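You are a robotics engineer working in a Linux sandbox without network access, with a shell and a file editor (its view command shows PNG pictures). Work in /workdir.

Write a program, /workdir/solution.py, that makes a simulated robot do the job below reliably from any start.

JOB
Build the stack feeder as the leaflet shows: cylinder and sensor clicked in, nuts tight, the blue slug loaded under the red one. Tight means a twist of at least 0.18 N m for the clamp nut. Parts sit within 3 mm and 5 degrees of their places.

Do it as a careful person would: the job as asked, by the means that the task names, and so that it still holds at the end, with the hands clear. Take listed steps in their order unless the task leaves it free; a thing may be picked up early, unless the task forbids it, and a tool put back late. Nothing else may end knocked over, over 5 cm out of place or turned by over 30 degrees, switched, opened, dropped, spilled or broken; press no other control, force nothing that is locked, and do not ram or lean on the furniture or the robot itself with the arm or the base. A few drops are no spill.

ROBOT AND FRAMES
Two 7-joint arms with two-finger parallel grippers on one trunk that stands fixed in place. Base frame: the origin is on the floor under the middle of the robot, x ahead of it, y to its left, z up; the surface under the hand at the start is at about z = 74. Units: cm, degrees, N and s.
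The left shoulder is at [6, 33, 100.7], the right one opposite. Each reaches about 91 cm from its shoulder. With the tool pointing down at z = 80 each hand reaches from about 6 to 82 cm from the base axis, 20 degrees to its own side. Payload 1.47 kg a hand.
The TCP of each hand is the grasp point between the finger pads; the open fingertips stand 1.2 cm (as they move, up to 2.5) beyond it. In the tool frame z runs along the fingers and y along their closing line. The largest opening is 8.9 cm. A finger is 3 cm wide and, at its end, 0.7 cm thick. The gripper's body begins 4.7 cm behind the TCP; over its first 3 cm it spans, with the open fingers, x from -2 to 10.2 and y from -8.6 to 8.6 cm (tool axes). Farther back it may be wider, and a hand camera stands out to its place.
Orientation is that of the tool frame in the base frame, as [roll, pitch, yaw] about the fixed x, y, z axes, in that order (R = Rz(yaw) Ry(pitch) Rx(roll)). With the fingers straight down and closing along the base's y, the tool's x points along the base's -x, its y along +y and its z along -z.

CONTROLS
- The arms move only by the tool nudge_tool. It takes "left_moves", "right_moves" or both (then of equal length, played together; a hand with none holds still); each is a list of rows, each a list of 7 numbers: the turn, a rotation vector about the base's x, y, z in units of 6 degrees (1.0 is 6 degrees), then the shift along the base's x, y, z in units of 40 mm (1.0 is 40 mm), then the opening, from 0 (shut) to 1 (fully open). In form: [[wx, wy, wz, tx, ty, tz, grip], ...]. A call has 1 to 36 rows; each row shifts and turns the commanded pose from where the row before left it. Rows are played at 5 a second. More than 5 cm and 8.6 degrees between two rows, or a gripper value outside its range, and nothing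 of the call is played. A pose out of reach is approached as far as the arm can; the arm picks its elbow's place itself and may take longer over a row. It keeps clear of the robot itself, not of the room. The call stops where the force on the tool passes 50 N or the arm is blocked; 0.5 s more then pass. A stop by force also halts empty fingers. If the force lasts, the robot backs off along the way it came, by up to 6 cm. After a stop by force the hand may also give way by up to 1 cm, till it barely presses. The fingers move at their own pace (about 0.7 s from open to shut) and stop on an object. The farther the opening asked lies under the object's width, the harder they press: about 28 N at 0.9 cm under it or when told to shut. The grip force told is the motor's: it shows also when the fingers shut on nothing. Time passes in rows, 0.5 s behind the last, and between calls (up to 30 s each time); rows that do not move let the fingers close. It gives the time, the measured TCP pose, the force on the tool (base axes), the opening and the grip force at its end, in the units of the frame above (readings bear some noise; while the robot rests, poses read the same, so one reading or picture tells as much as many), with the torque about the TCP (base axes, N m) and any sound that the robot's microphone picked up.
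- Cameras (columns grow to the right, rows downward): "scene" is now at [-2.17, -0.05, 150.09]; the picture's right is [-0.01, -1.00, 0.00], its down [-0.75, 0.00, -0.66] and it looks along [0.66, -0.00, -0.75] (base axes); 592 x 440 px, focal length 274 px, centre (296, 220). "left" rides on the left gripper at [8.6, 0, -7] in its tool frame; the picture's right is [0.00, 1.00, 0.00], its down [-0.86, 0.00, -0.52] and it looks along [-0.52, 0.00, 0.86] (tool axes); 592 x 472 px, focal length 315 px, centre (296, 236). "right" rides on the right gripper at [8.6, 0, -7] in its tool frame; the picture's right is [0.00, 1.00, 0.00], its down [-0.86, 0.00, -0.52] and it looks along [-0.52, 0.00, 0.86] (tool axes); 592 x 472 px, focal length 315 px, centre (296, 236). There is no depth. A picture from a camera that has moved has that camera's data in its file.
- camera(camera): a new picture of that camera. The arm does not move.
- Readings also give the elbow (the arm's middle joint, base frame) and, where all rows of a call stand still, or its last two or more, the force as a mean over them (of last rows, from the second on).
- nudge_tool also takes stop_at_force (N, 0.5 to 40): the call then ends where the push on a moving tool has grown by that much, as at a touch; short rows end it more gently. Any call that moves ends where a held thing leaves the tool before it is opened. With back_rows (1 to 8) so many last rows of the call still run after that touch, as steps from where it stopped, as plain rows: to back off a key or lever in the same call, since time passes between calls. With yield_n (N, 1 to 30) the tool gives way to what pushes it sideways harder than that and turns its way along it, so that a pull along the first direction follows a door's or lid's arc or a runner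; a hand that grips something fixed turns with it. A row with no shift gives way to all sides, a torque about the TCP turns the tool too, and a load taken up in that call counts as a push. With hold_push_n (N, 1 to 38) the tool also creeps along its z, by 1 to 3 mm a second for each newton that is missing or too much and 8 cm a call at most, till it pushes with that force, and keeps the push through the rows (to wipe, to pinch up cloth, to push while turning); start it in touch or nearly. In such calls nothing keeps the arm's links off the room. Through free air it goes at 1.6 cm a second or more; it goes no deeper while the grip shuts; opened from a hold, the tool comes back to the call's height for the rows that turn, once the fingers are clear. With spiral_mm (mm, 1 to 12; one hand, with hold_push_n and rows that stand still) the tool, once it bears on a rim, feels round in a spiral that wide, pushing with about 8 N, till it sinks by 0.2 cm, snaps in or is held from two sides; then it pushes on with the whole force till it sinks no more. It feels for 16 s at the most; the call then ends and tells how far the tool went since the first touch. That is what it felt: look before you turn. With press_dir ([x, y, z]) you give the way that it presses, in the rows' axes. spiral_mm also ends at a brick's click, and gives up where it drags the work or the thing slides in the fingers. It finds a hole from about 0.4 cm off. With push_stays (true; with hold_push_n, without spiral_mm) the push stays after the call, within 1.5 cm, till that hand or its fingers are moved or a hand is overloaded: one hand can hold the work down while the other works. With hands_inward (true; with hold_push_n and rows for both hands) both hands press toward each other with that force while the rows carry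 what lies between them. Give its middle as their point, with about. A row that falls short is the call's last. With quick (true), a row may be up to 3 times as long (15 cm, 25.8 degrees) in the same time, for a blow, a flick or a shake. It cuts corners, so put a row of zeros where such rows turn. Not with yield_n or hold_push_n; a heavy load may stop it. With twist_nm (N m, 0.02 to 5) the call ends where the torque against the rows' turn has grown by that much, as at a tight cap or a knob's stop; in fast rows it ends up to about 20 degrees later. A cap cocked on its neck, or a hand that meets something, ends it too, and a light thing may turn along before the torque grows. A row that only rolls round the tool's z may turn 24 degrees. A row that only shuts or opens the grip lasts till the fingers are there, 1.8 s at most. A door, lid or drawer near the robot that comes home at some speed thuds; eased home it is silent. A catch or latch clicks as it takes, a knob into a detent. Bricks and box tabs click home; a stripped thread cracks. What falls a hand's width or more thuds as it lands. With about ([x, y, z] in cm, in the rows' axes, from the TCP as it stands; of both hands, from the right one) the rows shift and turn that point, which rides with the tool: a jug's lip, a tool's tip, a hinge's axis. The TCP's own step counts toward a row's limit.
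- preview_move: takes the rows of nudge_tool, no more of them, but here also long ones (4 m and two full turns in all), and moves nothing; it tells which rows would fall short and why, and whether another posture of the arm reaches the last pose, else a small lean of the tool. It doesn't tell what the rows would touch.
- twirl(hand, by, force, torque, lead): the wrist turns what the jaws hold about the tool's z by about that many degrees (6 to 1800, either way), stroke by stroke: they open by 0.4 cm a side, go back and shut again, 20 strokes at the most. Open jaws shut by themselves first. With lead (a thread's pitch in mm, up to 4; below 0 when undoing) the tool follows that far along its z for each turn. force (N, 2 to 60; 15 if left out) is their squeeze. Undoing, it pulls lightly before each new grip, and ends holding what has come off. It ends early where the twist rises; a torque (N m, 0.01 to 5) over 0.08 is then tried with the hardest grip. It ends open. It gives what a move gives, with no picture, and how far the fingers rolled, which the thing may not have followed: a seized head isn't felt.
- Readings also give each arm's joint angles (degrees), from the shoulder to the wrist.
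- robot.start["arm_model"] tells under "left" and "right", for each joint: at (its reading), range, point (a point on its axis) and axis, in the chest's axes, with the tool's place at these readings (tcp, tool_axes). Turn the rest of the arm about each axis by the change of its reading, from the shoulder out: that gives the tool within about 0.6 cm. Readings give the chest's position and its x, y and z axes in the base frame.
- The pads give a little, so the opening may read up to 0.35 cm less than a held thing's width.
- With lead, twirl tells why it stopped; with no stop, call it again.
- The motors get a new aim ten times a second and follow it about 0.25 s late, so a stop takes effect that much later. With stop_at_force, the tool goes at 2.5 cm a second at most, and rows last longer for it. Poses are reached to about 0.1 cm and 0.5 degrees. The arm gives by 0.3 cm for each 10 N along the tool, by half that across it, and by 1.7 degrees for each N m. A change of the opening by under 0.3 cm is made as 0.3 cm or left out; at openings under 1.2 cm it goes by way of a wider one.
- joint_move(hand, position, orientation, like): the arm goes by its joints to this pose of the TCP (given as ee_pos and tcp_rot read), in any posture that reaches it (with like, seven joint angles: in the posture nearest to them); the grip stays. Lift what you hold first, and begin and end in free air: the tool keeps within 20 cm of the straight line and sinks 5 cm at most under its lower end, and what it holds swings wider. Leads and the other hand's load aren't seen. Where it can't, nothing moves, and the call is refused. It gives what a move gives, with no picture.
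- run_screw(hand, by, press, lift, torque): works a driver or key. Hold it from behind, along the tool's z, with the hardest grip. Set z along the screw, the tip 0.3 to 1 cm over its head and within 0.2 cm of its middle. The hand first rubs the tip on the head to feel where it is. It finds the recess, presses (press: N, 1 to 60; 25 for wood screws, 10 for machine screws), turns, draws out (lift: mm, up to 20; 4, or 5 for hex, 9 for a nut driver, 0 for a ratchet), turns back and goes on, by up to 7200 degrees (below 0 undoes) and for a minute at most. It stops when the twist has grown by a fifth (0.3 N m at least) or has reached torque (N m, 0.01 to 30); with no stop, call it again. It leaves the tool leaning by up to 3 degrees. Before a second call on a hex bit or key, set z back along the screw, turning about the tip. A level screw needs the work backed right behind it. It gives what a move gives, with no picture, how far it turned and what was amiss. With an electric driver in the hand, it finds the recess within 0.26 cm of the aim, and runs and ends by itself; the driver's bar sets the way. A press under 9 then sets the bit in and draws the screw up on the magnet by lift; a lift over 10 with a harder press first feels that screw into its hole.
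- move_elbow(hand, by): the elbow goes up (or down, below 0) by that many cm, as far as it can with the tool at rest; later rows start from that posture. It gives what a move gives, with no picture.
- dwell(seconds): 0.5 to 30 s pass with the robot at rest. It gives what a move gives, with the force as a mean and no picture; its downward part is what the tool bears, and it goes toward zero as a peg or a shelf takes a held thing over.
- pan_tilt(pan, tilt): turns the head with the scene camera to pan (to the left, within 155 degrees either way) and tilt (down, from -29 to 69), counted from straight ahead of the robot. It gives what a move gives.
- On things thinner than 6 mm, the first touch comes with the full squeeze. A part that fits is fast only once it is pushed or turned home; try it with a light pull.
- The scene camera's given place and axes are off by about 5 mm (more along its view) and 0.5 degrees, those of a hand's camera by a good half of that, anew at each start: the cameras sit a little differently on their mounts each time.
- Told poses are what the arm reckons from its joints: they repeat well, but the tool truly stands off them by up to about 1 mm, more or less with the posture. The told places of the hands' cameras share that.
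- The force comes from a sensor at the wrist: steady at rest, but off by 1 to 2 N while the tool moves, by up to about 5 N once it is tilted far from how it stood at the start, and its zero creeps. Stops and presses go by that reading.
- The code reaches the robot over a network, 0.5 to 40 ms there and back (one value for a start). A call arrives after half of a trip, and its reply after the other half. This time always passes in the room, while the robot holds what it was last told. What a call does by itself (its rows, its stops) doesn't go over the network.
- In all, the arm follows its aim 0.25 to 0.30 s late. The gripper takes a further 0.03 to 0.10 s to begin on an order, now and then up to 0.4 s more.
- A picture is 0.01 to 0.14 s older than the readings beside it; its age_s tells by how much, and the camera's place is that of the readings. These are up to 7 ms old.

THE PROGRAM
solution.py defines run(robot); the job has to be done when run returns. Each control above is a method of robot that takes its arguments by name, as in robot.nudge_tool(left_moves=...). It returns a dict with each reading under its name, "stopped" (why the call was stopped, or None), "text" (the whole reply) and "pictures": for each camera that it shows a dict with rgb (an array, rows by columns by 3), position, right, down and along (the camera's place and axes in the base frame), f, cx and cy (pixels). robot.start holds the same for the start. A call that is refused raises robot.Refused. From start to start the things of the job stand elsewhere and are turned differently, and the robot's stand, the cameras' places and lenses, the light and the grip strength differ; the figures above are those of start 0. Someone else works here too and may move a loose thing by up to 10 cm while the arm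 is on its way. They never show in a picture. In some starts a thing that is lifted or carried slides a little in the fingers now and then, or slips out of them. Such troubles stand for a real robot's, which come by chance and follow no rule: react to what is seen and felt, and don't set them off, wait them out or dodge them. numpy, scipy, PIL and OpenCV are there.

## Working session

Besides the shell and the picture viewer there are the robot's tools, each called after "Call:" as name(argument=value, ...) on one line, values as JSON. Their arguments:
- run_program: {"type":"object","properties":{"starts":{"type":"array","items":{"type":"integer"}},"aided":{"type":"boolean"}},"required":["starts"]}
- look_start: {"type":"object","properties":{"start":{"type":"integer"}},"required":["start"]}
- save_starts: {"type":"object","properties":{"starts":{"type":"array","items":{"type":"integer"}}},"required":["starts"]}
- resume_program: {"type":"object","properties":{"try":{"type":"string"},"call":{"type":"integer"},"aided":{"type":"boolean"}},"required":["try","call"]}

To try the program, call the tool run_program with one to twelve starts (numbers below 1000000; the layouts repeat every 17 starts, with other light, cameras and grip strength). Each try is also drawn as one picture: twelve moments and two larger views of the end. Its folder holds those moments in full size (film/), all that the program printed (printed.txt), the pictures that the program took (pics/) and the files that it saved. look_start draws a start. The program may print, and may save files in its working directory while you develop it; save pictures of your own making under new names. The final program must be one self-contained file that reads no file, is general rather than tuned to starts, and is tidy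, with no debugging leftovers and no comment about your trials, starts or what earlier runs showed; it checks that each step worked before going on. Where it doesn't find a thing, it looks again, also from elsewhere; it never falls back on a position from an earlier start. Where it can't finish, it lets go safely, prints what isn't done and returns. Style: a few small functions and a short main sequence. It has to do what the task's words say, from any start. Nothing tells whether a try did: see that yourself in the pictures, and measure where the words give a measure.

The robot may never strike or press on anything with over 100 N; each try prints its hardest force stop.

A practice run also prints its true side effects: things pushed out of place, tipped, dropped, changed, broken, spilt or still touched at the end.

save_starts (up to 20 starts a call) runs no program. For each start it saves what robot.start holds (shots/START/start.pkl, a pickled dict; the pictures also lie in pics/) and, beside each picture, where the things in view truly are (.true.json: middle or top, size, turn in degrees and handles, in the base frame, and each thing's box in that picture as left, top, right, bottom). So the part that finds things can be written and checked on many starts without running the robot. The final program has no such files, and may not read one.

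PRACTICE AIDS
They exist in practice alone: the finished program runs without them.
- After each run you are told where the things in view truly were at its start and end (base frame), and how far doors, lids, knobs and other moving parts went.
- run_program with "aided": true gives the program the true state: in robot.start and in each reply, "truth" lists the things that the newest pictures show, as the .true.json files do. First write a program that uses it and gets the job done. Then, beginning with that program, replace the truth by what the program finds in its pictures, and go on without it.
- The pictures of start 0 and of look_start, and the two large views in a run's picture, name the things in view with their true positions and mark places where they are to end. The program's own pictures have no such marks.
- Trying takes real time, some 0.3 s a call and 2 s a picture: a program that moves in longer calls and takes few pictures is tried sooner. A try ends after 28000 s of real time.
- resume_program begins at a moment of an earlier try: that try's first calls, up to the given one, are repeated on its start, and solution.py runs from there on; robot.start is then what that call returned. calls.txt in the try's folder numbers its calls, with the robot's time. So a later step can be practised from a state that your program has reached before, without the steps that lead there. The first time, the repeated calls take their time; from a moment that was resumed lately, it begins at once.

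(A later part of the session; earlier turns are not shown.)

```bash
cd /workdir && cat src/f_steps.py; cat x_dev.py; cat show.sh
```

```text
# ---------------------------------------------------------------- looking

CAMERA = 8.65, 0, -7  # where a hand's camera sits


def travel(arm, target, around, load=np.empty((0, 3))):
    """Takes the hand, and the points of its load, over everything on the table to the target."""
    points = np.vstack([hand_points(round(arm.width, 1)), load])
    ends = arm.tool, target
    height = max(T[2, 3] + around.shortfall(apply(T, points)) for T in [arm.tool] + arm.path(*ends, 1))
    arm.go(*(raised(T, max(0, height - T[2, 3])) for T in ends), target)


def look_from(arm, T, around):
    T = arm.within_reach(T)
    arm.opening = OPEN
    travel(arm, raised(T, max(0, around.shortfall(apply(T, hand_points(OPEN))))), around)
    return arm.look()


def look_at(arm, point, winding, around, height=15):
    return look_from(arm, arm.posed((*point[:2], TABLE + height), winding) @ pose((3, 0, 0)), around)


class Bench:
    """The robot, and what is known of the table: the plate, the leaflet and the parts that are built in."""

    def __init__(self, robot):
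        self.robot = robot
        self.arms = [Arm(robot, "left"), Arm(robot, "right")]
        self.scene_fix = np.eye(4)
        self.things = {}
        self.around = None
        self.let_go_at = []

    @property
    def known(self):
        return list(self.things.values())

    def place_of(self, part):
        return self.things["plate"][1] @ pose(part.place)

    def nearest_arm(self, point):
        """The arm nearest to the point, with the other one out of its way."""
        near, far = sorted(self.arms, key=lambda arm: norm(point - arm.shoulder))
        self.withdraw(far)
        return near

    def withdraw(self, *arms):
        for arm in arms:
            if not arm.parked:
                if self.around:
                    with suppress(Trouble):
                        travel(arm, arm.posed(arm.home, np.clip(arm.winding(arm.tool), 45, 315)), self.around)
                arm.park()

    def overview(self):
        self.withdraw(*self.arms)
        return Picture(self.robot.camera(camera="scene")["pictures"]["scene"], self.scene_fix)

    def scan(self):
        scene = self.overview()
        self.around = Surroundings(self.known, [scene])
        return scene


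def calibrate_hand(arm, plate):
    """Looks at the plate from all round, corrects the hand's camera by it and returns the pictures and the plate."""
    pictures = []
    for winding in (20, 120, 220, 320):
        T = arm.posed((*plate[:2, 3], TABLE + 19), winding) @ pose((3, 0, 0))
        T[0, 3] = min(T[0, 3], plate[0, 3])
        arm.go(arm.within_reach(T))
        pictures.append(arm.look())
    arm.park()
    fix, found = calibrate(pictures, best_fit(PLATE, [plate], pictures, 3, 0.2, 1).pose)
    print("calibrated", arm.side, fix[:3, 3], turn_between(np.eye(4), fix), found.pose[:3, 3], round(found.support, 2))  #D
    if found.support < 0.6:
        raise Trouble("the base plate is not found")
    arm.camera_fix = arm.camera_fix @ fix
    for picture in pictures:
        picture.pose = picture.told @ arm.camera_fix
    return pictures, found.pose


def survey(bench):
    """Finds the plate and the leaflet, and corrects all cameras by the plate."""
    bench.robot.pan_tilt(pan=0, tilt=50)
    scene = bench.overview()
    facing = [spin(angle) for angle in range(-124, -55, 2)]
    plate = best_fit(PLATE, [pose((65, 0, TABLE + 1.2)) @ T for T in facing], [scene], 22, 0.6, 1).pose
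    views = []
    for arm in bench.arms:
        pictures, plate = calibrate_hand(arm, plate)
        views += pictures
    plate = fit(PLATE, plate, views).pose
    scene.pose = pose(plate[:3, 3] - best_fit(PLATE, [plate], [scene], 4, 0.3, 1).pose[:3, 3]) @ scene.pose
    bench.scene_fix = inv(scene.told) @ scene.pose
    leaflet = best_fit(LEAFLET, [pose((80, 0, TABLE)) @ T for T in facing], [scene], 25, 0.6, 1).pose
    leaflet = best_fit(LEAFLET, [leaflet], [scene, *views], 3, 0.2, 1).pose
    bench.things = {"plate": (PLATE, plate), "leaflet": (LEAFLET, leaflet)}
    return True


def coloured(part, T, picture):
    """The share of the part at T that shows its colour."""
    middle = part.shape.middle()
    points = apply(T, middle + 0.7 * (part.shape.points - middle))
    return picture.shows(part.colour, points[None])[0, ~picture.hidden(points)].mean()


def recognise(part, spot, pictures, thorough):
    """The pose of the part near the spot: on the table or, if thorough, also on top of other things."""
    lies = [spin(yaw) @ part.resting(turn) for turn in part.lies for yaw in range(0, 360, 8)]
    tries = [([0], 3, 0.2, LEVEL)] + thorough * [([0], 7, 0.25, LEVEL), ([0.7, 1.3, 2.1, 3.4, 4.8], 5, 0.25, TUMBLED)]
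    for heights, radius, step, spread in tries:
        poses = [pose((*spot[:2], TABLE + height)) @ T for height in heights for T in lies]
        found = best_fit(part.shape, poses, pictures, radius, step, 16, spread)
        shares = [coloured(part, found.pose, picture) for picture in pictures]
        print("recognised", part.name, spot, found.pose[:3, 3], turn_between(np.eye(4), found.pose).round(), round(found.support, 2), np.round(shares, 2))  #D
        debug(pictures[-1], [(part.shape, found.pose)], "r")  #D
        if found.support > 0.5 and max(shares) > 0.25:
            return found.pose


def places_to_look(bench, part, scene, thorough):
    yield from sightings(part, scene, bench.known)[:2]
    yield from bench.let_go_at[-1:]
    if thorough:
        yield bench.place_of(part)[:3, 3]
        yield from bench.let_go_at[-3:-1]
        for point in product((48, 68), (35, 12), (TABLE,)):
            for side in (1, -1):
                view = np.multiply(point, (1, side, 1))
                picture = look_at(bench.nearest_arm(view), view, 60, bench.around, 27)
                yield from sightings(part, picture, bench.known)[:1]


def find(bench, part, thorough):
    """The pose of the loose part; also maps its surroundings."""
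    scene = bench.scan()
    for spot in places_to_look(bench, part, scene, thorough):
        arm = bench.nearest_arm(spot)
        pictures = [look_at(arm, spot, winding, bench.around) for winding in (45, 315)]
        for picture in pictures:
            picture.screens += [thing for thing in bench.known if thing[0] is part.shape]
        T = recognise(part, spot, pictures, thorough)
        if T is not None:
            bench.around = Surroundings(bench.known, [scene, *pictures], [(part.shape, T)])
            return T
    raise Trouble("it is nowhere to be seen")


# ---------------------------------------------------------------- handling

def backed(T, distance):
    return T @ pose((0, 0, -distance))


class Hold:
    """A part in the fingers of an arm."""

    def __init__(self, arm, part, grasp):
        self.arm, self.part, self.grasp = arm, part, grasp
        self.offset = inv(grasp.tool)

    @property
    def pose(self):
        return self.arm.tool @ self.offset

    @property
    def firm(self):
        return self.arm.opening == 0 and -0.5 < self.arm.width - self.grasp.width < 0.3

    def tool_for(self, T):
        return T @ inv(self.offset)

    def height_over(self, T):
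        return self.pose[2, 3] - T[2, 3]

    def measure(self):
        """Looks whether the part has slid in the fingers, and returns the picture."""
        picture = self.arm.look()
        if not self.firm:
            raise Trouble("it has slipped out of the fingers")
        pivot = self.arm.tool @ pose(apply(self.offset, self.grasp.middle))
        slides = [pivot @ pose((x, 0, z), (0, pitch, 0)) @ inv(pivot) @ self.pose
                  for x, z, pitch in product((-0.5, 0, 0.5), (0, 0.6), (-12, 0, 12))]
        steady = fit(self.part.shape, self.pose, [picture], STEADY, pivot=pivot)
        slid = max((fit(self.part.shape, T, [picture], SLID, (10, 6, 4, 2.5, 2), pivot) for T in slides),
                   key=lambda found: found.score)
        for found in (steady, slid):  #D
            change = inv(pivot) @ found.pose @ inv(self.pose) @ pivot  #D
            print("  in hand", change[:3, 3], turn_between(np.eye(4), change).round(1), round(found.support, 2), round(found.score), end="")  #D
        print()  #D
        keep(self, picture)  #D
        found = slid if slid.support > steady.support + 0.1 else steady
        self.offset = inv(self.arm.tool) @ found.pose
        debug(picture, [(self.part.shape, self.pose)])  #D
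        picture.screens.append((self.part.shape, self.pose))
        return picture

    def release(self):
        self.arm.grip(self.grasp.width + GAP)
        self.arm.play(self.arm.path(self.arm.tool, backed(self.arm.tool, 3.5), 0.7))


def pick(bench, hold, start):
    arm, part = hold.arm, hold.part
    bench.withdraw(*(other for other in bench.arms if other is not arm))
    arm.opening = hold.grasp.width + GAP
    travel(arm, backed(hold.tool_for(start), 4), bench.around.including(part.shape, start))
    picture = arm.look()
    found = fit(part.shape, start, [picture], (0.2, 0.2, 0.001, 0.01, 0.01, 2))
    print("  before grasp", (found.pose - start)[:3, 3], turn_between(start, found.pose).round(1), round(found.support, 2))  #D
    debug(picture, [(part.shape, found.pose)])  #D
    if found.support < 0.42:
        raise Trouble("it has been moved")
    target = hold.tool_for(found.pose)
    arm.go(backed(target, 3))
    if arm.touches(target, 5, 0.3):
        raise Trouble("the fingers met something")
    arm.grip(0)
    hold.offset = pose((inv(arm.tool) @ target)[:3, 3] * (1, 0, 1)) @ hold.offset
    print("  gripped", arm.width, (inv(arm.tool) @ target)[:3, 3], turn_between(arm.tool, target).round(1))  #D
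    if not hold.firm:
        raise Trouble("the fingers missed it")


def carry(bench, hold, target):
    hold.arm.go(raised(hold.arm.tool, 2), step=0.7)
    travel(hold.arm, hold.tool_for(target), bench.around, apply(hold.offset, hold.part.shape.points[::5]))


def set_down(bench, hold, target):
    carry(bench, hold, raised(target, 1.8))
    hold.measure()
    hold.arm.go(hold.tool_for(raised(target, 0.8)))
    touched = hold.arm.touches(hold.tool_for(raised(target, -0.6)), 2.5, 0.08)
    print("  set down", touched, (hold.pose - target)[:3, 3])  #D


def line_up(bench, hold, target):
    """Brings the part over its place, as the hand's camera sees both, and returns that place."""
    part = hold.part
    shape, base = bench.things[part.base]
    seat = inv(base) @ target
    carry(bench, hold, raised(target, part.entry + 1.2))
    for _ in range(4):
        picture = hold.measure()
        picture.screens += [thing for name, thing in bench.things.items() if name != part.base]
        found = fit(shape, base, [picture], BUILT_IN, pivot=pose(target[:3, 3]))
        debug(picture, [(shape, found.pose)], "b")  #D
        target = (found.pose if found.support > 0.45 else base) @ seat
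        miss = (target - hold.pose)[:3, 3]
        print("  base", (target - base @ seat)[:3, 3], turn_between(base, found.pose).round(2), round(found.support, 2), "miss", miss, turn_between(hold.pose, target).round(1))  #D
        if norm(miss[:2]) < 0.12 and norm(turn_between(hold.pose, target)) < 1 and -miss[2] < part.entry + 0.8:
            break
        hold.arm.go(hold.tool_for(raised(target, part.entry + 0.5)))
    return target


def insert(bench, hold, target):
    """Lowers the part into its place, feeling for the way in where it bears on a rim."""
    part, arm = hold.part, hold.arm
    for reach in (2, 3, 4):
        target = line_up(bench, hold, target)
        touched = arm.touches(hold.tool_for(raised(target, -part.overtravel)))
        print("  lowered", touched, (hold.pose - target)[:3, 3])  #D
        if part.push or hold.height_over(target) > 0.25:
            arm.press(part.push or 8, spiral_mm=reach)
            print("  pressed", (hold.pose - target)[:3, 3])  #D
        if not hold.firm:
            raise Trouble("it has slipped out of the fingers")
        if hold.height_over(target) < min(0.75 * part.entry, 0.75):
            return target
    raise Trouble("it does not go in")


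def tighten(hold, target):
    arm = hold.arm
    arm.grip(hold.grasp.width + GAP)
    arm.go(arm.within_reach(arm.posed(target[:3, 3] + (2.2 + finger_length(2.6)) * Z, arm.winding(arm.tool))))
    for _ in range(6):
        reply = arm.read(arm.robot.twirl(hand=arm.side, by=1800, lead=1, torque=0.28))
        print("  twirled", arm.tool[:3, 3] - target[:3, 3], lean_of(arm.tool))  #D
        if "torque asked for" in (reply["stopped"] or ""):
            return
    raise Trouble("it does not get tight")


def check(bench, arm, part, target):
    """Makes sure by a picture that the part sits in its place, and takes it up among the known things."""
    if part.shape is SLUG:
        T = arm.posed(target[:3, 3] + 15 * Z, 180) @ pose(turn=(0, 14, 0)) @ pose(-np.array(CAMERA))
        picture = look_from(arm, T, bench.around)
        level = raised(target, (2.5 if part.colour == "red" else 0) - part.place[2])
        found = fit(SLUG, level, [picture], (0.1, 0.1, 2, 0.01, 0.01, 0.01))
        print("  in tube", (found.pose - level)[:3, 3], round(found.support, 2), coloured(part, level, picture))  #D
        debug(picture, [(part.shape, found.pose)], "c")  #D
        return
    picture = arm.look()
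    picture.screens += [thing for name, thing in bench.things.items() if name != "plate"]
    found = fit(part.shape, target, [picture], (0.2, 0.2, 0.1, 2, 2, 2))
    print("  placed", (found.pose - target)[:3, 3], turn_between(target, found.pose).round(1), round(found.support, 2))  #D
    debug(picture, [(part.shape, found.pose)], "c")  #D
    if found.support < 0.45 or norm((found.pose - target)[:3, 3]) > 0.35 or norm(turn_between(target, found.pose)) > 4:
        raise Trouble("it does not sit in its place")
    bench.things[part.name] = part.shape, target


def move_on(bench, part, setbacks, aside=False):
    """Takes the part one move nearer to its place, or to a free spot; tells whether it is there."""
    start = find(bench, part, thorough=setbacks > 0)
    goals = [pose(spot) for spot in bench.around.free_spots(4)] if aside else [bench.place_of(part)]
    arm, grasp, target, final = plan(bench.arms, part, start, goals, bench.around, setbacks)
    print("plan", part.name, arm.side, final, grasp.width, "pick lean", lean_of(start @ grasp.tool).round(), arm.winding(start @ grasp.tool).round(), "place lean", lean_of(target @ grasp.tool).round(), arm.winding(target @ grasp.tool).round(), target[:3, 3].round(1), turn_between(np.eye(4), target).round())  #D
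    hold = Hold(arm, part, grasp)
    try:
        pick(bench, hold, start)
        if final and not aside:
            target = insert(bench, hold, target)
            if part.shape is NUT:
                tighten(hold, target)
        else:
            set_down(bench, hold, target)
    except Trouble:
        if hold.firm:
            set_down(bench, hold, start)
        raise
    finally:
        bench.let_go_at.append(hold.pose[:3, 3])
        bench.around = bench.around.including(part.shape, hold.pose)
        hold.release()
    if final and not aside:
        check(bench, arm, part, target)
    return final


def persist(step):
    """Repeats the step, telling it of the setbacks so far, until it reports that it is done."""
    setbacks, reason = 0, "it takes too many moves"
    for _ in range(10):
        try:
            if step(setbacks):
                return
        except Trouble as trouble:
            print("TROUBLE", trouble, COUNT)  #D
            setbacks, reason = setbacks + 1, trouble
    raise Trouble(reason)


def make_room(bench, setbacks):
    """Sets the tall tube aside if it stands where the fingers have to turn the nuts."""
    studs = [bench.place_of(part)[:3, 3] for part in PARTS if part.shape is NUT]
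    tube = next(part for part in PARTS if part.shape is TUBE)
    spots = sightings(tube, bench.scan(), bench.known)[:1]
    if any(norm((spot - stud)[:2]) < 10 for spot in spots for stud in studs):
        return move_on(bench, tube, setbacks, aside=True)
    return True


def run(robot):
    bench, remaining = Bench(robot), list(PARTS)
    try:
        persist(lambda setbacks: survey(bench))
        with suppress(Trouble):
            persist(partial(make_room, bench))
        while remaining:
            print("=====", remaining[0].name, COUNT)  #D
            persist(partial(move_on, bench, remaining[0]))
            remaining.pop(0)
        print("The stack feeder is built.")
    except (Trouble, robot.Refused) as trouble:
        print(f"Not done: {', '.join(part.name for part in remaining)}. With the {remaining[0].name}: {trouble}.")
    with suppress(robot.Refused):
        bench.withdraw(*bench.arms)

import pickle, time, traceback
np.set_printoptions(precision=2, suppress=True, linewidth=200)
COUNT, KEPT, LAST = [0], [], {}
def debug(picture, things, tag=''):
    im = np.clip(picture.image * 200, 0, 255).astype('u1')
    im = cv2.resize(im, None, fx=2, fy=2, interpolation=cv2.INTER_CUBIC)
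    for shape, T in things:
        for p in picture.outline(shape, T)[1]: cv2.circle(im, tuple(np.round((p * 2 + .5) * 8).astype(int)), 8, (255, 0, 255), -1, cv2.LINE_AA, 3)
    cv2.imwrite('dbg_%03d%s.jpg' % (COUNT[0], tag), im[..., ::-1])
def keep(hold, picture):
    pickle.dump(dict(shot=LAST['shot'], fix=hold.arm.camera_fix, tool=hold.arm.tool, width=hold.arm.width, part=hold.part.name, offset=hold.offset, grasp=tuple(hold.grasp), truth=LAST.get('truth')), open('hold_%03d.pkl' % COUNT[0], 'wb'))
class Spy:
    def __init__(self, robot): self.robot = robot; self.start = robot.start; self.Refused = robot.Refused
    def __getattr__(self, name):
        def call(**kw):
            COUNT[0] += 1
            try: r = getattr(self.robot, name)(**kw)
            except self.Refused as e: print('    REFUSED', COUNT, name, e); raise
            if name == 'camera': LAST['shot'] = {k: v for k, v in r['pictures'][kw['camera']].items()}; LAST['truth'] = r.get('truth')
            lines = [l[:230] for l in r['text'].split('\n') if not l.startswith(('left_', 'right_', 't:', 'chest', 'head')) and l.strip()]
            if lines and name != 'camera' and lines not in (['done'], ['ok']):
                print('    [%d t=%s %s %s] %s' % (COUNT[0], r.get('t'), name, {k: v for k, v in kw.items() if k in ('stop_at_force', 'hold_push_n', 'spiral_mm')} or '', ' | '.join(lines)))
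            if 'hold_push_n' in kw or name == 'twirl': print('      keys', [k for k in r if not k.startswith(('left_', 'right_', 'chest', 'head'))])
            return r
        return call
main = run
def run(robot):
    try: main(Spy(robot))
    except Exception: print(traceback.format_exc())
#!/bin/bash
sed -E 's/ ?\|? ?(left|right) joints allow a turn about the tool.s z of: \[[^]]*\]//g; s/the force on the tool changed by as much as was asked; the commanded pose.*got/TOUCH/; s/; the commanded pose is now the measured one//' runs/$1*/printed.txt | grep -v "nudge_tool \]$\|twirl \]$\|joint_move \]$\|dwell \]$\|nudge_tool {[^}]*}\]$" | cut -c1-${2:-250}
```

```bash
cd /workdir && ls; ls runs; cat dev.py | head -80; cat t_hold.py; cat t_plan.py
```

```text
cal.pkl
cam0.json
crop.py
dev.py
geo.py
lib0.py
m_fing.py
m_parts.py
m_plate.py
measure.py
pics
plan.txt
plate.json
rect.py
runs
shots
show.sh
solution.py
src
start0
t_c.py
t_cal.py
t_col.py
t_hold.py
t_hv.py
t_leaf.py
t_m.py
t_plan.py
t_rec.py
t_s2.py
t_scene.py
up.py
v
x_collect.py
x_dev.py
x_r.py
x_t.py
002_start0
003_start0
004_start0
005_start17
005_start18
006_start17
006_start19
006_start20
006_start21
006_start22
006_start23
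006_start24
006_start25
007_start26
007_start27
007_start28
007_start29
007_start30
007_start31
007_start32
007_start33
008_start30
009_start21
009_start25
010_start0
011_start35
012_start35
import glob, pickle, time, json, sys
import numpy as np
np.set_printoptions(precision=2, suppress=True, linewidth=200)
for _f in sorted(glob.glob('/workdir/src/*.py')): exec(compile(open(_f).read(), _f, 'exec'))
def sets():
    for f in sorted(glob.glob('/workdir/runs/00[567]_*/data.pkl')):
        d, th, c = pickle.load(open(f, 'rb')); yield f.split('/')[-2], d, th, c
def sheet(ims, out, W=1800):
    rows = []; row = []
    for im in ims:
        if sum(i.shape[1] for i in row) + im.shape[1] > W and row: rows.append(row); row = []
        row.append(im)
    rows.append(row); S = np.zeros((sum(max(i.shape[0] for i in r) for r in rows), W, 3), 'u1'); y = 0
    for r in rows:
        x = 0
        for i in r: S[y:y + i.shape[0], x:x + i.shape[1]] = i[:, :W - x]; x += i.shape[1]
        y += max(i.shape[0] for i in r)
    cv2.imwrite(out, S[..., ::-1])
from dev import *
P = {p.name: p for p in PARTS}
for run in sys.argv[1:]:
  last = None
  for f in sorted(glob.glob(f'runs/{run}*/hold_*.pkl')):
    h = pickle.load(open(f, 'rb')); part = P[h['part']]; g = Grasp(*h['grasp']); n = int(f[-7:-4])
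    if last is None or n - last > 8: offset = h['offset']
    last = n
    pic = Picture(h['shot'], h['fix']); pic.screens = [(hand_shape(round(h['width'], 1)), h['tool'])]
    T = h['tool'] @ offset; pivot = h['tool'] @ pose(apply(offset, g.middle)); s = f'{n} {part.name[:6]:6}'
    for spread in [(0.02, 0.1, 0.02, .1, .15, .1), (0.012, 0.1, 0.02, .05, .05, .05), SLID]:
        q = fit(part.shape, T, [pic], spread, (10, 6, 4, 2.5, 2), pivot); c = inv(pivot) @ q.pose @ inv(T) @ pivot
        s += ' | %5.2f %5.2f %5.2f  %4.1f %4.1f %4.1f  %.2f' % (*c[:3, 3], *turn_between(np.eye(4), c), q.support)
    print(s)
from dev import *
cal = pickle.load(open('cal.pkl', 'rb'))
class R: start = pickle.load(open('shots/0/start.pkl', 'rb'))
arms = [Arm(R, 'left'), Arm(R, 'right')]
TN = {'pusher': 'feed pusher', 'cylinder': 'feed cylinder', 'sensor': 'light sensor', 'bridge': 'tube bridge', 'near nut': 'clamp nut', 'far nut': 'clamp nut', 'tube': 'stack tube', 'blue slug': 'test slug', 'red slug': 'test slug'}
print([(p.name, len(p.grasps)) for p in PARTS])
for name, d, th, c in list(sets())[:int(sys.argv[1])]:
    t = [t for t in th if t['name'] == 'leaflet'][0]
    leaflet = pose((*t['centre'][:2], TABLE)) @ spin(t['yaw']) @ pose((0, -9.65, 0))
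    plate = cal[name, 'left'][1]; sc = Picture(d['scene'])
    sc.pose = pose(plate[:3, 3] - best_fit(PLATE, [plate], [sc], 4, .3, 1).pose[:3, 3]) @ sc.pose
    known = [(PLATE, plate), (LEAFLET, leaflet)]
    print(name, plate[:2, 3])
    for part in PARTS:
        t = [t for t in th if t['name'] == TN[part.name]][-1 if part.name in ('far nut', 'red slug') else 0]
        T = pose((*t['centre'][:2], TABLE)) @ spin(t['yaw']) @ part.resting((90, 0, 0) if t['tilt'] > 45 else (0, 0, 0))
        for k in range(4):
            t0 = time.time()
            around = Surroundings(known, [sc], [(part.shape, T)])
            try: m = plan(arms, part, T, [plate @ pose(part.place)], around, 0)
            except Trouble as e: print('  ', part.name, 'TROUBLE', e); break
            a, b = T @ m.grasp.tool, m.target @ m.grasp.tool
            print('  %-9s %-5s w%.1f from %s lean %2.0f wind %3.0f to %s tilt %2.0f lean %2.0f wind %3.0f %s %.1fs' % (part.name, m.arm.side, m.grasp.width, T[:2, 3].round(), norm(lean_of(a)), m.arm.winding(a), m.target[:2, 3].round(), np.degrees(np.arccos(min(1, m.target[2, 2]))), norm(lean_of(b)), m.arm.winding(b), 'final' if m.final else '', time.time() - t0))
            if m.final: break
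            T = m.target
            if 10 < np.degrees(np.arccos(min(1, T[2, 2]))) < 45: T = pose((*part.shape.middle(T)[:2], TABLE)) @ spin(np.degrees(np.arctan2(T[1, 0], T[0, 0]))) @ part.resting((0, 0, 0))
        if 'slug' not in part.name: known.append((part.shape, plate @ pose(part.place)))
```

View /workdir/start0/pics/000_scene.png

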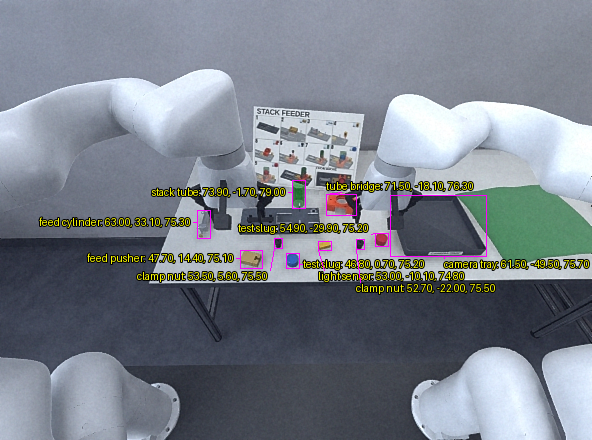

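```bash
cd /workdir && ls -t v | head -70 | tr '\n' ' '; echo; ./show.sh 011 200 | head -150
```

```text
a.png r_slug.png r_tube_.png r_nut.png r_bridge.png r_cylinder.png r_pusher.png b.png c.png scenes2.png scenes1.png scenes0.png 
calibrated left [-0.02 -0.06  0.24] [-0.1   0.22 -0.19] [69.6   0.18 75.2 ] 0.85
calibrated right [0.08 0.03 0.06] [ 0.15  0.09 -0.48] [69.63  0.22 75.2 ] 0.85
===== pusher [31]
recognised pusher [ 53.19 -11.85  74.  ] [ 52.94 -11.82  74.  ] [-0. -0.  2.] 0.81 [0.83 0.92]
plan pusher right True 4 pick lean [-0. -0. -0.] 203.0 place lean [-0. -0. -0.] 296.0 [69.6 -1.8 75.2] [  0.  -0. -90.]
  before grasp [-0.03  0.01 -0.  ] [-0.  -0.   0.2] 0.68
  gripped 4.0 [ 0.07  0.03 -0.06] [-0.4  0.1 -0.1]
  in hand [-0.   -0.07  0.01] [-0. -0. -0.] 0.66 26  in hand [-0.13 -0.07  0.13] [-0.3 -0.9 -0.1] 0.82 46
  base [-0.06  0.   -0.02] [ 0.  -0.  -0.1] 0.73 miss [-0.02 -0.13 -1.91] [-1.1 -0.3 -0.2]
  in hand [-0.    0.02 -0.03] [0. 0. 0.] 0.82 46  in hand [-0.01  0.02 -0.02] [0.1 0.  0.1] 0.82 46
  base [-0.06  0.   -0.02] [ 0.01 -0.   -0.11] 0.73 miss [ 0.05 -0.06 -1.39] [-0.1 -0.3  0.3]
    [53 t=104.9 nudge_tool {'stop_at_force': 4}] | stopped in row 15 (right hand): TOUCH
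  lowered True [ 0.04  0.02 -0.08]
  placed [ 0.06  0.01 -0.07] [ 0.3 -0.5  0.1] 0.86
===== cylinder [57]
recognised cylinder [82.4  22.33 74.  ] [81.98 23.18 75.3 ] [ 88. -21. -21.] 0.69 [0.93 0.91]
plan cylinder left False 2.2 pick lean [ 13. -24.   0.] 159.0 place lean [-37. -16.  -0.] 191.0 [50.9 27.2 75.8] [30.  0.  0.]
  before grasp [-0.02  0.02 -0.  ] [-0.   0.   0.3] 0.64
  gripped 2.2 [-0.02 -0.   -0.09] [ 0.1 -0.1  0.5]
  in hand [-0.   -0.1  -0.07] [ 0. -0. -0.] 0.54 17  in hand [-0.04 -0.07  0.02] [ 1.   0.8 -0.3] 0.61 30
    [79 t=158.8 nudge_tool {'stop_at_force': 2.5}] | stopped in row 14 (left hand): TOUCH
  set down True [ 0.03 -0.03 -0.01]
recognised cylinder [51.65 27.67 74.  ] [50.87 27.69 75.3 ] [-0. -0.  4.] 0.72 [0.95 0.65]
plan cylinder left True 2.2 pick lean [-0. -0. -0.] 191.0 place lean [-0. -0. -0.] 112.0 [69.6  7.5 76.7] [  0.  -0. -90.]
  before grasp [-0.03  0.02 -0.  ] [-0. -0. -0.] 0.7
  gripped 2.2 [-0.11  0.03 -0.06] [-0.1 -0.  -0.1]
  in hand [-0.   -0.14 -0.05] [-0.  0.  0.] 0.48 5  in hand [-0.17 -0.15  0.06] [ 0.1  0.1 -0.1] 0.59 29
  base [ 0.03 -0.01 -0.01] [-0.   -0.    0.13] 0.77 miss [-0.1  -0.23 -2.55] [ 0.2  0.1 -0.4]
  in hand [ 0.    0.01 -0.  ] [ 0.  0. -0.] 0.6 30  in hand [ 0.    0.01 -0.  ] [-0.1  0.1 -0.1] 0.61 31
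  base [ 0.04 -0.02  0.  ] [ 0.   -0.    0.11] 0.77 miss [-0.01 -0.02 -1.98] [0.2 0.1 0.1]
    [105 t=205.9 nudge_tool {'stop_at_force': 4}] | stopped in row 15 (left hand): TOUCH
  lowered True [ 0.06 -0.    0.56]
    [106 t=212.9 nudge_tool {'hold_push_n': 30, 'spiral_mm': 2}] | the left tool went since the first touch: [-0.06, 0.07, -0.62] | heard: snap | stopped in row 8 (left hand): it sank and bears again,
      keys ['stopped', 'text', 't', "left joints allow a turn about the tool's z of", 'the left tool went since the first touch', 'heard', 'stopped in row 8 (left hand)', 'pictures']
  pressed [ 0.02  0.11 -0.07]
  placed [ 0.   -0.01  0.04] [-0.4  0.3 -0.1] 0.68
===== sensor [110]
recognised sensor [62.11 30.06 74.  ] [64.08 30.94 74.84] [ 81. -46. -46.] 0.83 [1. 1.]
plan sensor left False 2 pick lean [ 0. -0.  0.] 215.0 place lean [-0.  0. -0.] 274.0 [54.  32.  74.8] [90.  0.  0.]
  before grasp [-0.03  0.01 -0.  ] [ 0.  -0.   0.3] 0.74
  gripped 2.0 [-0.05  0.01 -0.01] [-0.1  0.  -0.4]
  in hand [-0.    0.06 -0.05] [ 0.  0. -0.] 0.61 14  in hand [-0.12  0.08  0.12] [-0.1  0.8 -0.5] 0.8 29
    [132 t=259.8 nudge_tool {'stop_at_force': 2.5}] | stopped in row 14 (left hand): TOUCH
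  set down True [ 0.02  0.07 -0.08]
recognised sensor [53.65 30.32 74.  ] [54.03 32.07 74.84] [90. -0. -0.] 0.73 [0.99 0.98]
plan sensor left False 2 pick lean [30. -0.  0.] 95.0 place lean [-52.  30.   0.] 80.0 [51.3 14.3 74. ] [  0.   0. -30.]
  before grasp [ 0.03 -0.06 -0.  ] [-0.  -0.   0.2] 0.84
  gripped 2.04 [-0.06 -0.01  0.04] [-0.  -0.3  0.1]
  in hand [-0.   -0.2  -0.19] [-0. -0. -0.] 0.63 10  in hand [-0.33 -0.13  0.13] [-1.5 -0.8 -0.4] 0.82 19
    [156 t=313.0 nudge_tool {'stop_at_force': 2.5}] | stopped in row 17 (left hand): TOUCH
  set down True [ 0.17 -0.03 -0.29]
recognised sensor [52.3  14.86 74.  ] [51.39 14.22 74.04] [ -0.  -0. -29.] 0.71 [0.51 1.  ]
plan sensor right True 2 pick lean [-0. -0. -0.] 166.0 place lean [-0. -0. -0.] 197.0 [ 73.5 -12.2  75.2] [  0.  -0. -90.]
  before grasp [-0.08  0.04 -0.  ] [-0.   0.   0.3] 0.64
  gripped 2.0 [-0.   -0.03 -0.07] [ 0.3 -0.1  0.3]
  in hand [0.   0.11 0.01] [ 0.  0. -0.] 0.56 7  in hand [ 0.39  0.12 -0.31] [ 1.8 -2.1  1.6] 0.79 21
  base [-0.1   0.02 -0.04] [ 0.   -0.   -0.04] 0.88 miss [-0.51 -0.01 -3.1 ] [-1.9 -2.1  1.1]
  in hand [-0.    0.   -0.03] [ 0.  0. -0.] 0.68 14  in hand [-0.48 -0.04  0.54] [-0.9  3.3 -0.3] 0.84 26
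  base [-0.13  0.   -0.02] [-0.   -0.   -0.06] 0.87 miss [ 0.35  0.06 -1.4 ] [ 0.7  3.4 -0.2]
  in hand [ 0.   -0.03 -0.  ] [ 0.  0. -0.] 0.8 24  in hand [ 0.03 -0.03 -0.03] [ 0.  -0.1 -0.7] 0.81 24
  base [-0.1   0.02 -0.04] [ 0.   -0.   -0.01] 0.84 miss [ 0.01 -0.03 -1.97] [ 0.1 -0.1  0.3]
    [187 t=372.9 nudge_tool {'stop_at_force': 4}] | stopped in row 9 (right hand): TOUCH
  lowered True [-0.03  0.05  1.34]
    [188 t=376.1 nudge_tool {'hold_push_n': 25, 'spiral_mm': 2}] | the right tool went since the first touch: [-0.1, -0.09, -1.19] | heard: snap | stopped in row 8 (right hand): it sank and bears agai
      keys ['stopped', 'text', 't', "right joints allow a turn about the tool's z of", 'the right tool went since the first touch', 'heard', 'stopped in row 8 (right hand)', 'pictures']
  pressed [-0.18  0.02  0.05]
  placed [-0.02 -0.03  0.11] [-0.2 -0.3  0.9] 0.88
===== bridge [192]
recognised bridge [ 59.81 -31.36  74.  ] [ 59.53 -30.82  74.  ] [-0. -0. -8.] 0.74 [0.7  0.61]
plan bridge right True 5.6 pick lean [-0. -0. -0.] 101.0 place lean [-0. -0. -0.] 202.0 [69.6 -7.  75.2] [  0.  -0. -90.]
  before grasp [ 0.03  0.03 -0.  ] [-0.   0.   0.2] 0.72
  gripped 5.6 [-0.01 -0.01  0.07] [-0.3 -0.1 -0.1]
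  in hand [0.   0.02 0.18] [ 0.  0. -0.] 0.53 26  in hand [0.05 0.03 0.06] [-0.4 -0.3 -0.3] 0.61 52
  base [-0.08  0.05 -0.01] [-0.   -0.   -0.11] 0.87 miss [-0.07  0.08 -5.4 ] [-0.  -0.2 -0. ]
  in hand [0.   0.03 0.06] [-0.  0.  0.] 0.55 31  in hand [ 0.08  0.04 -0.11] [-0.3 -0.3 -0.2] 0.61 50
  base [-0.06  0.05  0.  ] [-0.   -0.   -0.13] 0.87 miss [ 0.06  0.09 -4.89] [-0.  -0.2 -0.1]
    [217 t=437.1 nudge_tool {'stop_at_force': 4}] | stopped in row 8 (right hand): TOUCH
  lowered True [-0.05 -0.03 -0.17]
  placed [ 0.05 -0.02 -0.05] [-0.1 -0.1  0.3] 0.7
===== near nut [221]
recognised near nut [ 73.75 -26.51  74.  ] [ 72.89 -26.14  74.  ] [  -0.   -0. -159.] 0.72 [0.99 0.98]
plan near nut right True 2.6 pick lean [-0. -0. -0.] 255.0 place lean [-0. -0. -0.] 181.0 [65.4 -7.  78.7] [  0.  -0. -67.]
  before grasp [ 0.01 -0.08 -0.  ] [-0. -0.  0.] 0.58
  gripped 2.56 [ 0.03 -0.   -0.06] [ 0.1  0.  -0. ]
  in hand [-0.    0.11 -0.04] [0. 0. 0.] 0.48 3  in hand [-0.31  0.08  0.21] [-0.6  2.1 -0.4] 0.71 24
  base [-0.09  0.06 -0.01] [ 0.   -0.   -0.05] 0.78 miss [ 0.04  0.19 -1.97] [-0.1  2.2 -0.5]
  in hand [0.   0.03 0.07] [-0.  0. -0.] 0.72 25  in hand [-0.    0.03  0.07] [-0.3 -0.  -0.2] 0.72 25
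  base [-0.06  0.04 -0.03] [ 0.   -0.   -0.04] 0.77 miss [ 0.04  0.03 -1.51] [-0.  -0.   0.1]
    [245 t=486.7 nudge_tool {'stop_at_force': 4}] | stopped in row 10 (right hand): TOUCH
  lowered True [-0.19 -0.11  0.42]
    [246 t=503.9 nudge_tool {'hold_push_n': 8, 'spiral_mm': 2}] | the right tool went since the first touch: [-0.11, -0.04, -0.04]
      keys ['stopped', 'text', 't', "right joints allow a turn about the tool's z of", 'the right tool went since the first touch', 'pictures']
  pressed [-0.11 -0.09  0.38]
TROUBLE the right hand did not get to its aim: None [250]
recognised near nut [60.18 10.36 74.  ] [59.24  9.86 74.  ] [ -0.  -0. -33.] 0.79 [0.99 0.98]
plan near nut right True 2.6 pick lean [-0.  0.  0.] 207.0 place lean [-0. -0. -0.] 271.0 [65.4 -7.  78.7] [   0.   -0. -112.]
  before grasp [-0.02  0.04 -0.  ] [-0.  -0.   0.1] 0.67
  gripped 2.56 [-0.06 -0.05  0.04] [0.3 0.2 0.1]
    [272 t=562.0 nudge_tool ] | heard: thud
TROUBLE the right hand did not get to its aim: None [273]
recognised near nut [ 68.69 -16.17  74.  ] [ 67.13 -16.08  74.  ] [  0.   0. 113.] 0.64 [0.98 0.95]
plan near nut right True 2.6 pick lean [-0.  0.  0.] 173.0 place lean [-0. -0. -0.] 203.0 [65.4 -7.  78.7] [-0. -0. 90.]
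  before grasp [ 0.07 -0.01 -0.  ] [ 0.  -0.   0.1] 0.64
  gripped 2.56 [-0.08  0.09  0.27] [ 0.2  0.4 -0. ]
    [292 t=607.1 nudge_tool ] | stopped in row 3 (right hand): the held thing left the tool
TROUBLE the right hand did not get to its aim: stopped in row 3 (right hand): the held thing left the tool [294]
recognised near nut [ 70.79 -15.9   74.  ] [ 70.41 -17.71  74.93] [-50.  67.  60.] 0.65 [1. 1.]
TROUBLE no hand can get at it [304]
recognised near nut [ 70.79 -15.9   74.  ] [ 70.41 -17.71  74.93] [-50.  67.  60.] 0.67 [1. 1.]
TROUBLE no hand can get at it [314]
recognised near nut [ 70.79 -15.9   74.  ] [ 70.43 -17.73  74.93] [-50.  67.  61.] 0.66 [1. 1.]
TROUBLE no hand can get at it [324]
recognised near nut [ 70.79 -15.9   74.  ] [ 70.41 -17.73  74.93] [-50.  67.  60.] 0.64 [0.99 1.  ]
TROUBLE no hand can get at it [334]
recognised near nut [ 70.79 -15.9   74.  ] [ 70.4  -17.69  74.93] [-50.  67.  60.] 0.66 [1. 1.]
TROUBLE no hand can get at it [344]
recognised near nut [ 70.79 -15.9   74.  ] [ 70.4  -17.7   74.93] [-50.  67.  60.] 0.67 [1. 1.]
TROUBLE no hand can get at it [354]
recognised near nut [ 70.79 -15.9   74.  ] [ 70.41 -17.71  74.93] [-50.  67.  60.] 0.67 [1. 1.]
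TROUBLE no hand can get at it [364]
Not done: near nut, far nut, tube, blue slug, red slug. With the near nut: no hand can get at it.
```

```bash
cd /workdir && ls runs/002_start0 runs/002_start0/pics runs/003_start0/pics | head -90 | tr '\n' ' '; echo; cat runs/010_start0/calls.txt | tail -30 | cut -c1-150; ./show.sh 010 200 | tail -60
```

```text
runs/002_start0: calls.txt film film.png leaf0.pkl leaf0.png leaf1.pkl leaf1.png leaf2.pkl leaf2.png leaf3.pkl leaf3.png leaf_all.pkl leaf_all.png pics plate.pkl plate.png printed.txt solution.py  runs/002_start0/pics: 000_left.json 000_left.png 000_right.json 000_right.png 000_scene.json 000_scene.png 003_left.json 003_left.png 006_left.json 006_left.png 008_left.json 008_left.png 010_left.json 010_left.png 012_left.json 012_left.png 016_left.json 016_left.png  runs/003_start0/pics: 000_left.json 000_left.png 000_right.json 000_right.png 000_scene.json 000_scene.png 005_right.json 005_right.png 010_right.json 010_right.png 015_right.json 015_right.png 020_right.json 020_right.png 023_right.json 023_right.png 028_right.json 028_right.png 033_right.json 033_right.png 036_right.json 036_right.png 041_right.json 041_right.png 046_right.json 046_right.png 051_right.json 051_right.png 055_right.json 055_right.png 060_right.json 060_right.png 065_right.json 065_right.png 068_right.json 068_right.png 072_right.json 072_right.png 076_right.json 076_right.png 081_right.json 081_right.png 086_right.json 086_right.png 092_right.json 092_right.png 095_right.json 095_right.png 099_right.json 
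302 858.1 s dwell
303 858.2 s camera
304 859.0 s nudge_tool
305 860.0 s dwell
306 860.1 s camera
307 860.9 s nudge_tool
308 862.0 s dwell
309 862.0 s camera
310 862.8 s nudge_tool
311 865.4 s nudge_tool
312 875.2 s nudge_tool
313 876.2 s nudge_tool
314 877.6 s nudge_tool
315 878.6 s dwell
316 878.6 s camera
317 883.6 s nudge_tool
318 886.6 s joint_move
319 886.6 s camera
320 892.2 s nudge_tool
321 893.2 s dwell
322 893.3 s camera
323 901.1 s nudge_tool
324 902.3 s nudge_tool
325 903.3 s dwell
326 903.3 s camera
327 909.6 s nudge_tool
328 914.8 s joint_move
329 919.8 s nudge_tool
330 920.8 s dwell
331 920.9 s camera
right_ee_pos: [68.8, -1.98, 83.01]
right_tcp_rot: [-179.4, 2.4, 6.2]
right_wrist_force: [-0.2, -0.2, 0.4]
right_mean force: [0.05, 0.08, 0.6]
right_moment: [0.02, -0.03, 0.02]
right_gripper_width: 3.84
right_finger_force: 0.1
right_joint angles: [24.2, 61.7, 3.9, 44
  twirled [-0.22 -0.03 -0.12]
  placed [-0.001 -0.048 -0.098] [-0.4 -1.8  0. ] 0.74
===== tube 282
recognised tube [72.83  1.95 74.  ] [-0. -0. 70.] 0.74
plan tube left True pick lean [ 3. -6.  0.] wind 230.0 place lean [-3. -6. -0.] wind 188.0 [64.5 -2.1 78.7] [-0.  0. 22.] 4.8
  before grasp [ 0.05  -0.023 -0.   ] [-0.  -0.  -0.4] 0.68 width 5.61 5.6
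  gripped 4.81 [ 0.007 -0.001 -0.038] [-0.  0.  0.]
  in hand [-0.136  0.069  0.065] [-1.1  1.7 -0.1] 0.58
  base [-0.028 -0.096  0.06 ] [ 0.09 -0.13 -0.13] 0.84 miss [-0.021  0.092 -0.492] [ 1.9  1.3 -0.2]
  in hand [ 0.055 -0.006 -0.026] [0.5 0.6 0.2] 0.69
  base [-0.033 -0.074  0.038] [ 0.07 -0.09 -0.18] 0.75 miss [-0.157  0.028 -0.056] [-0.3  0.6  0.4]
  in hand [0.021 0.024 0.008] [-0.4  1.1  0.8] 0.58
  base [-0.047 -0.075  0.036] [ 0.1  -0.1  -0.24] 0.76 miss [-0.113  0.034 -0.033] [0.5 1.  0.7]
  in hand [-0.016  0.014 -0.03 ] [0.3 0.1 0.5] 0.6
  base [-0.042 -0.078  0.033] [ 0.08 -0.1  -0.16] 0.75 miss [-0.077  0.05   0.018] [0.2 0.2 0.9]
    [311 t=865.4 nudge_tool {'stop_at_force': 4}] {'stopped': "stopped in row 10 (left hand): TOUCH"} []
  lowered True [0.01 0.01 0.99]
    [312 t=875.2 nudge_tool {'hold_push_n': 8, 'press_dir': [0, 0, -1], 'spiral_mm': 3}] {'stopped': 'stopped in row 8 (left hand): it sank and bears again, or is held from two sides'} []
t: 875.2
left_ee_pos: [64.5, -1.86, 87.95]
left_tcp_rot: [179.4, -4.2, -20.7]
left_wrist_force: [-0.5, -0.2, 0.2]
left_mean force: [1.19, -0.97, 6.66]
left_moment: [-0.03, 0.0, 0.01]
left_gripper_width: 4.81
left_finger_force: 27.8
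left_joint angles: [28.2, 44.0, 4.1, 68.8, -3.4, 63.0, 11.8]
left_elbow: [27.11, 21.3, 118.1]
right_ee_pos: [33.0, -48.0, 103.01]
right_tcp_rot: [180.0, -0.2, 60.9]
right_wrist_force: [0.1, 0.3, 0.8]
right_mean force: [0.15, 0.14, 0.76]
right_moment: [-0.04, 0.02, 0.02]
right_gripper_width: 3.44
right_finger_force: 0.1
right_joint angles: [-28.1, -33.6, -0.8, 136.9,
  pressed [ 0.1  -0.04 -0.06]
  placed [ 0.05   0.07  -0.113] [-0.1 -0.2  0.1] 0.84
===== blue slug 318
recognised blue slug [46.72  0.66 74.  ] [ -0.  -0. 100.] 0.72
plan blue slug right True pick lean [-0. -0. -0.] wind 188.0 place lean [-0. -0. -0.] wind 185.0 [64.5 -2.  87.9] [-0.  0. 90.] 4
  before grasp [0. 0. 0.] [0. 0. 0.] 0.0 width 4.83 4.8
Traceback (most recent call last):
  File "solution.py", line 972, in run
    mount(bench, part)
    ~~~~~^^^^^^^^^^^^^
  File "solution.py", line 925, in mount
    hold = pick(bench, part, start, move)
  File "solution.py", line 850, in pick
    raise Trouble("it has been moved")
<run_path>.Trouble: it has been moved
```

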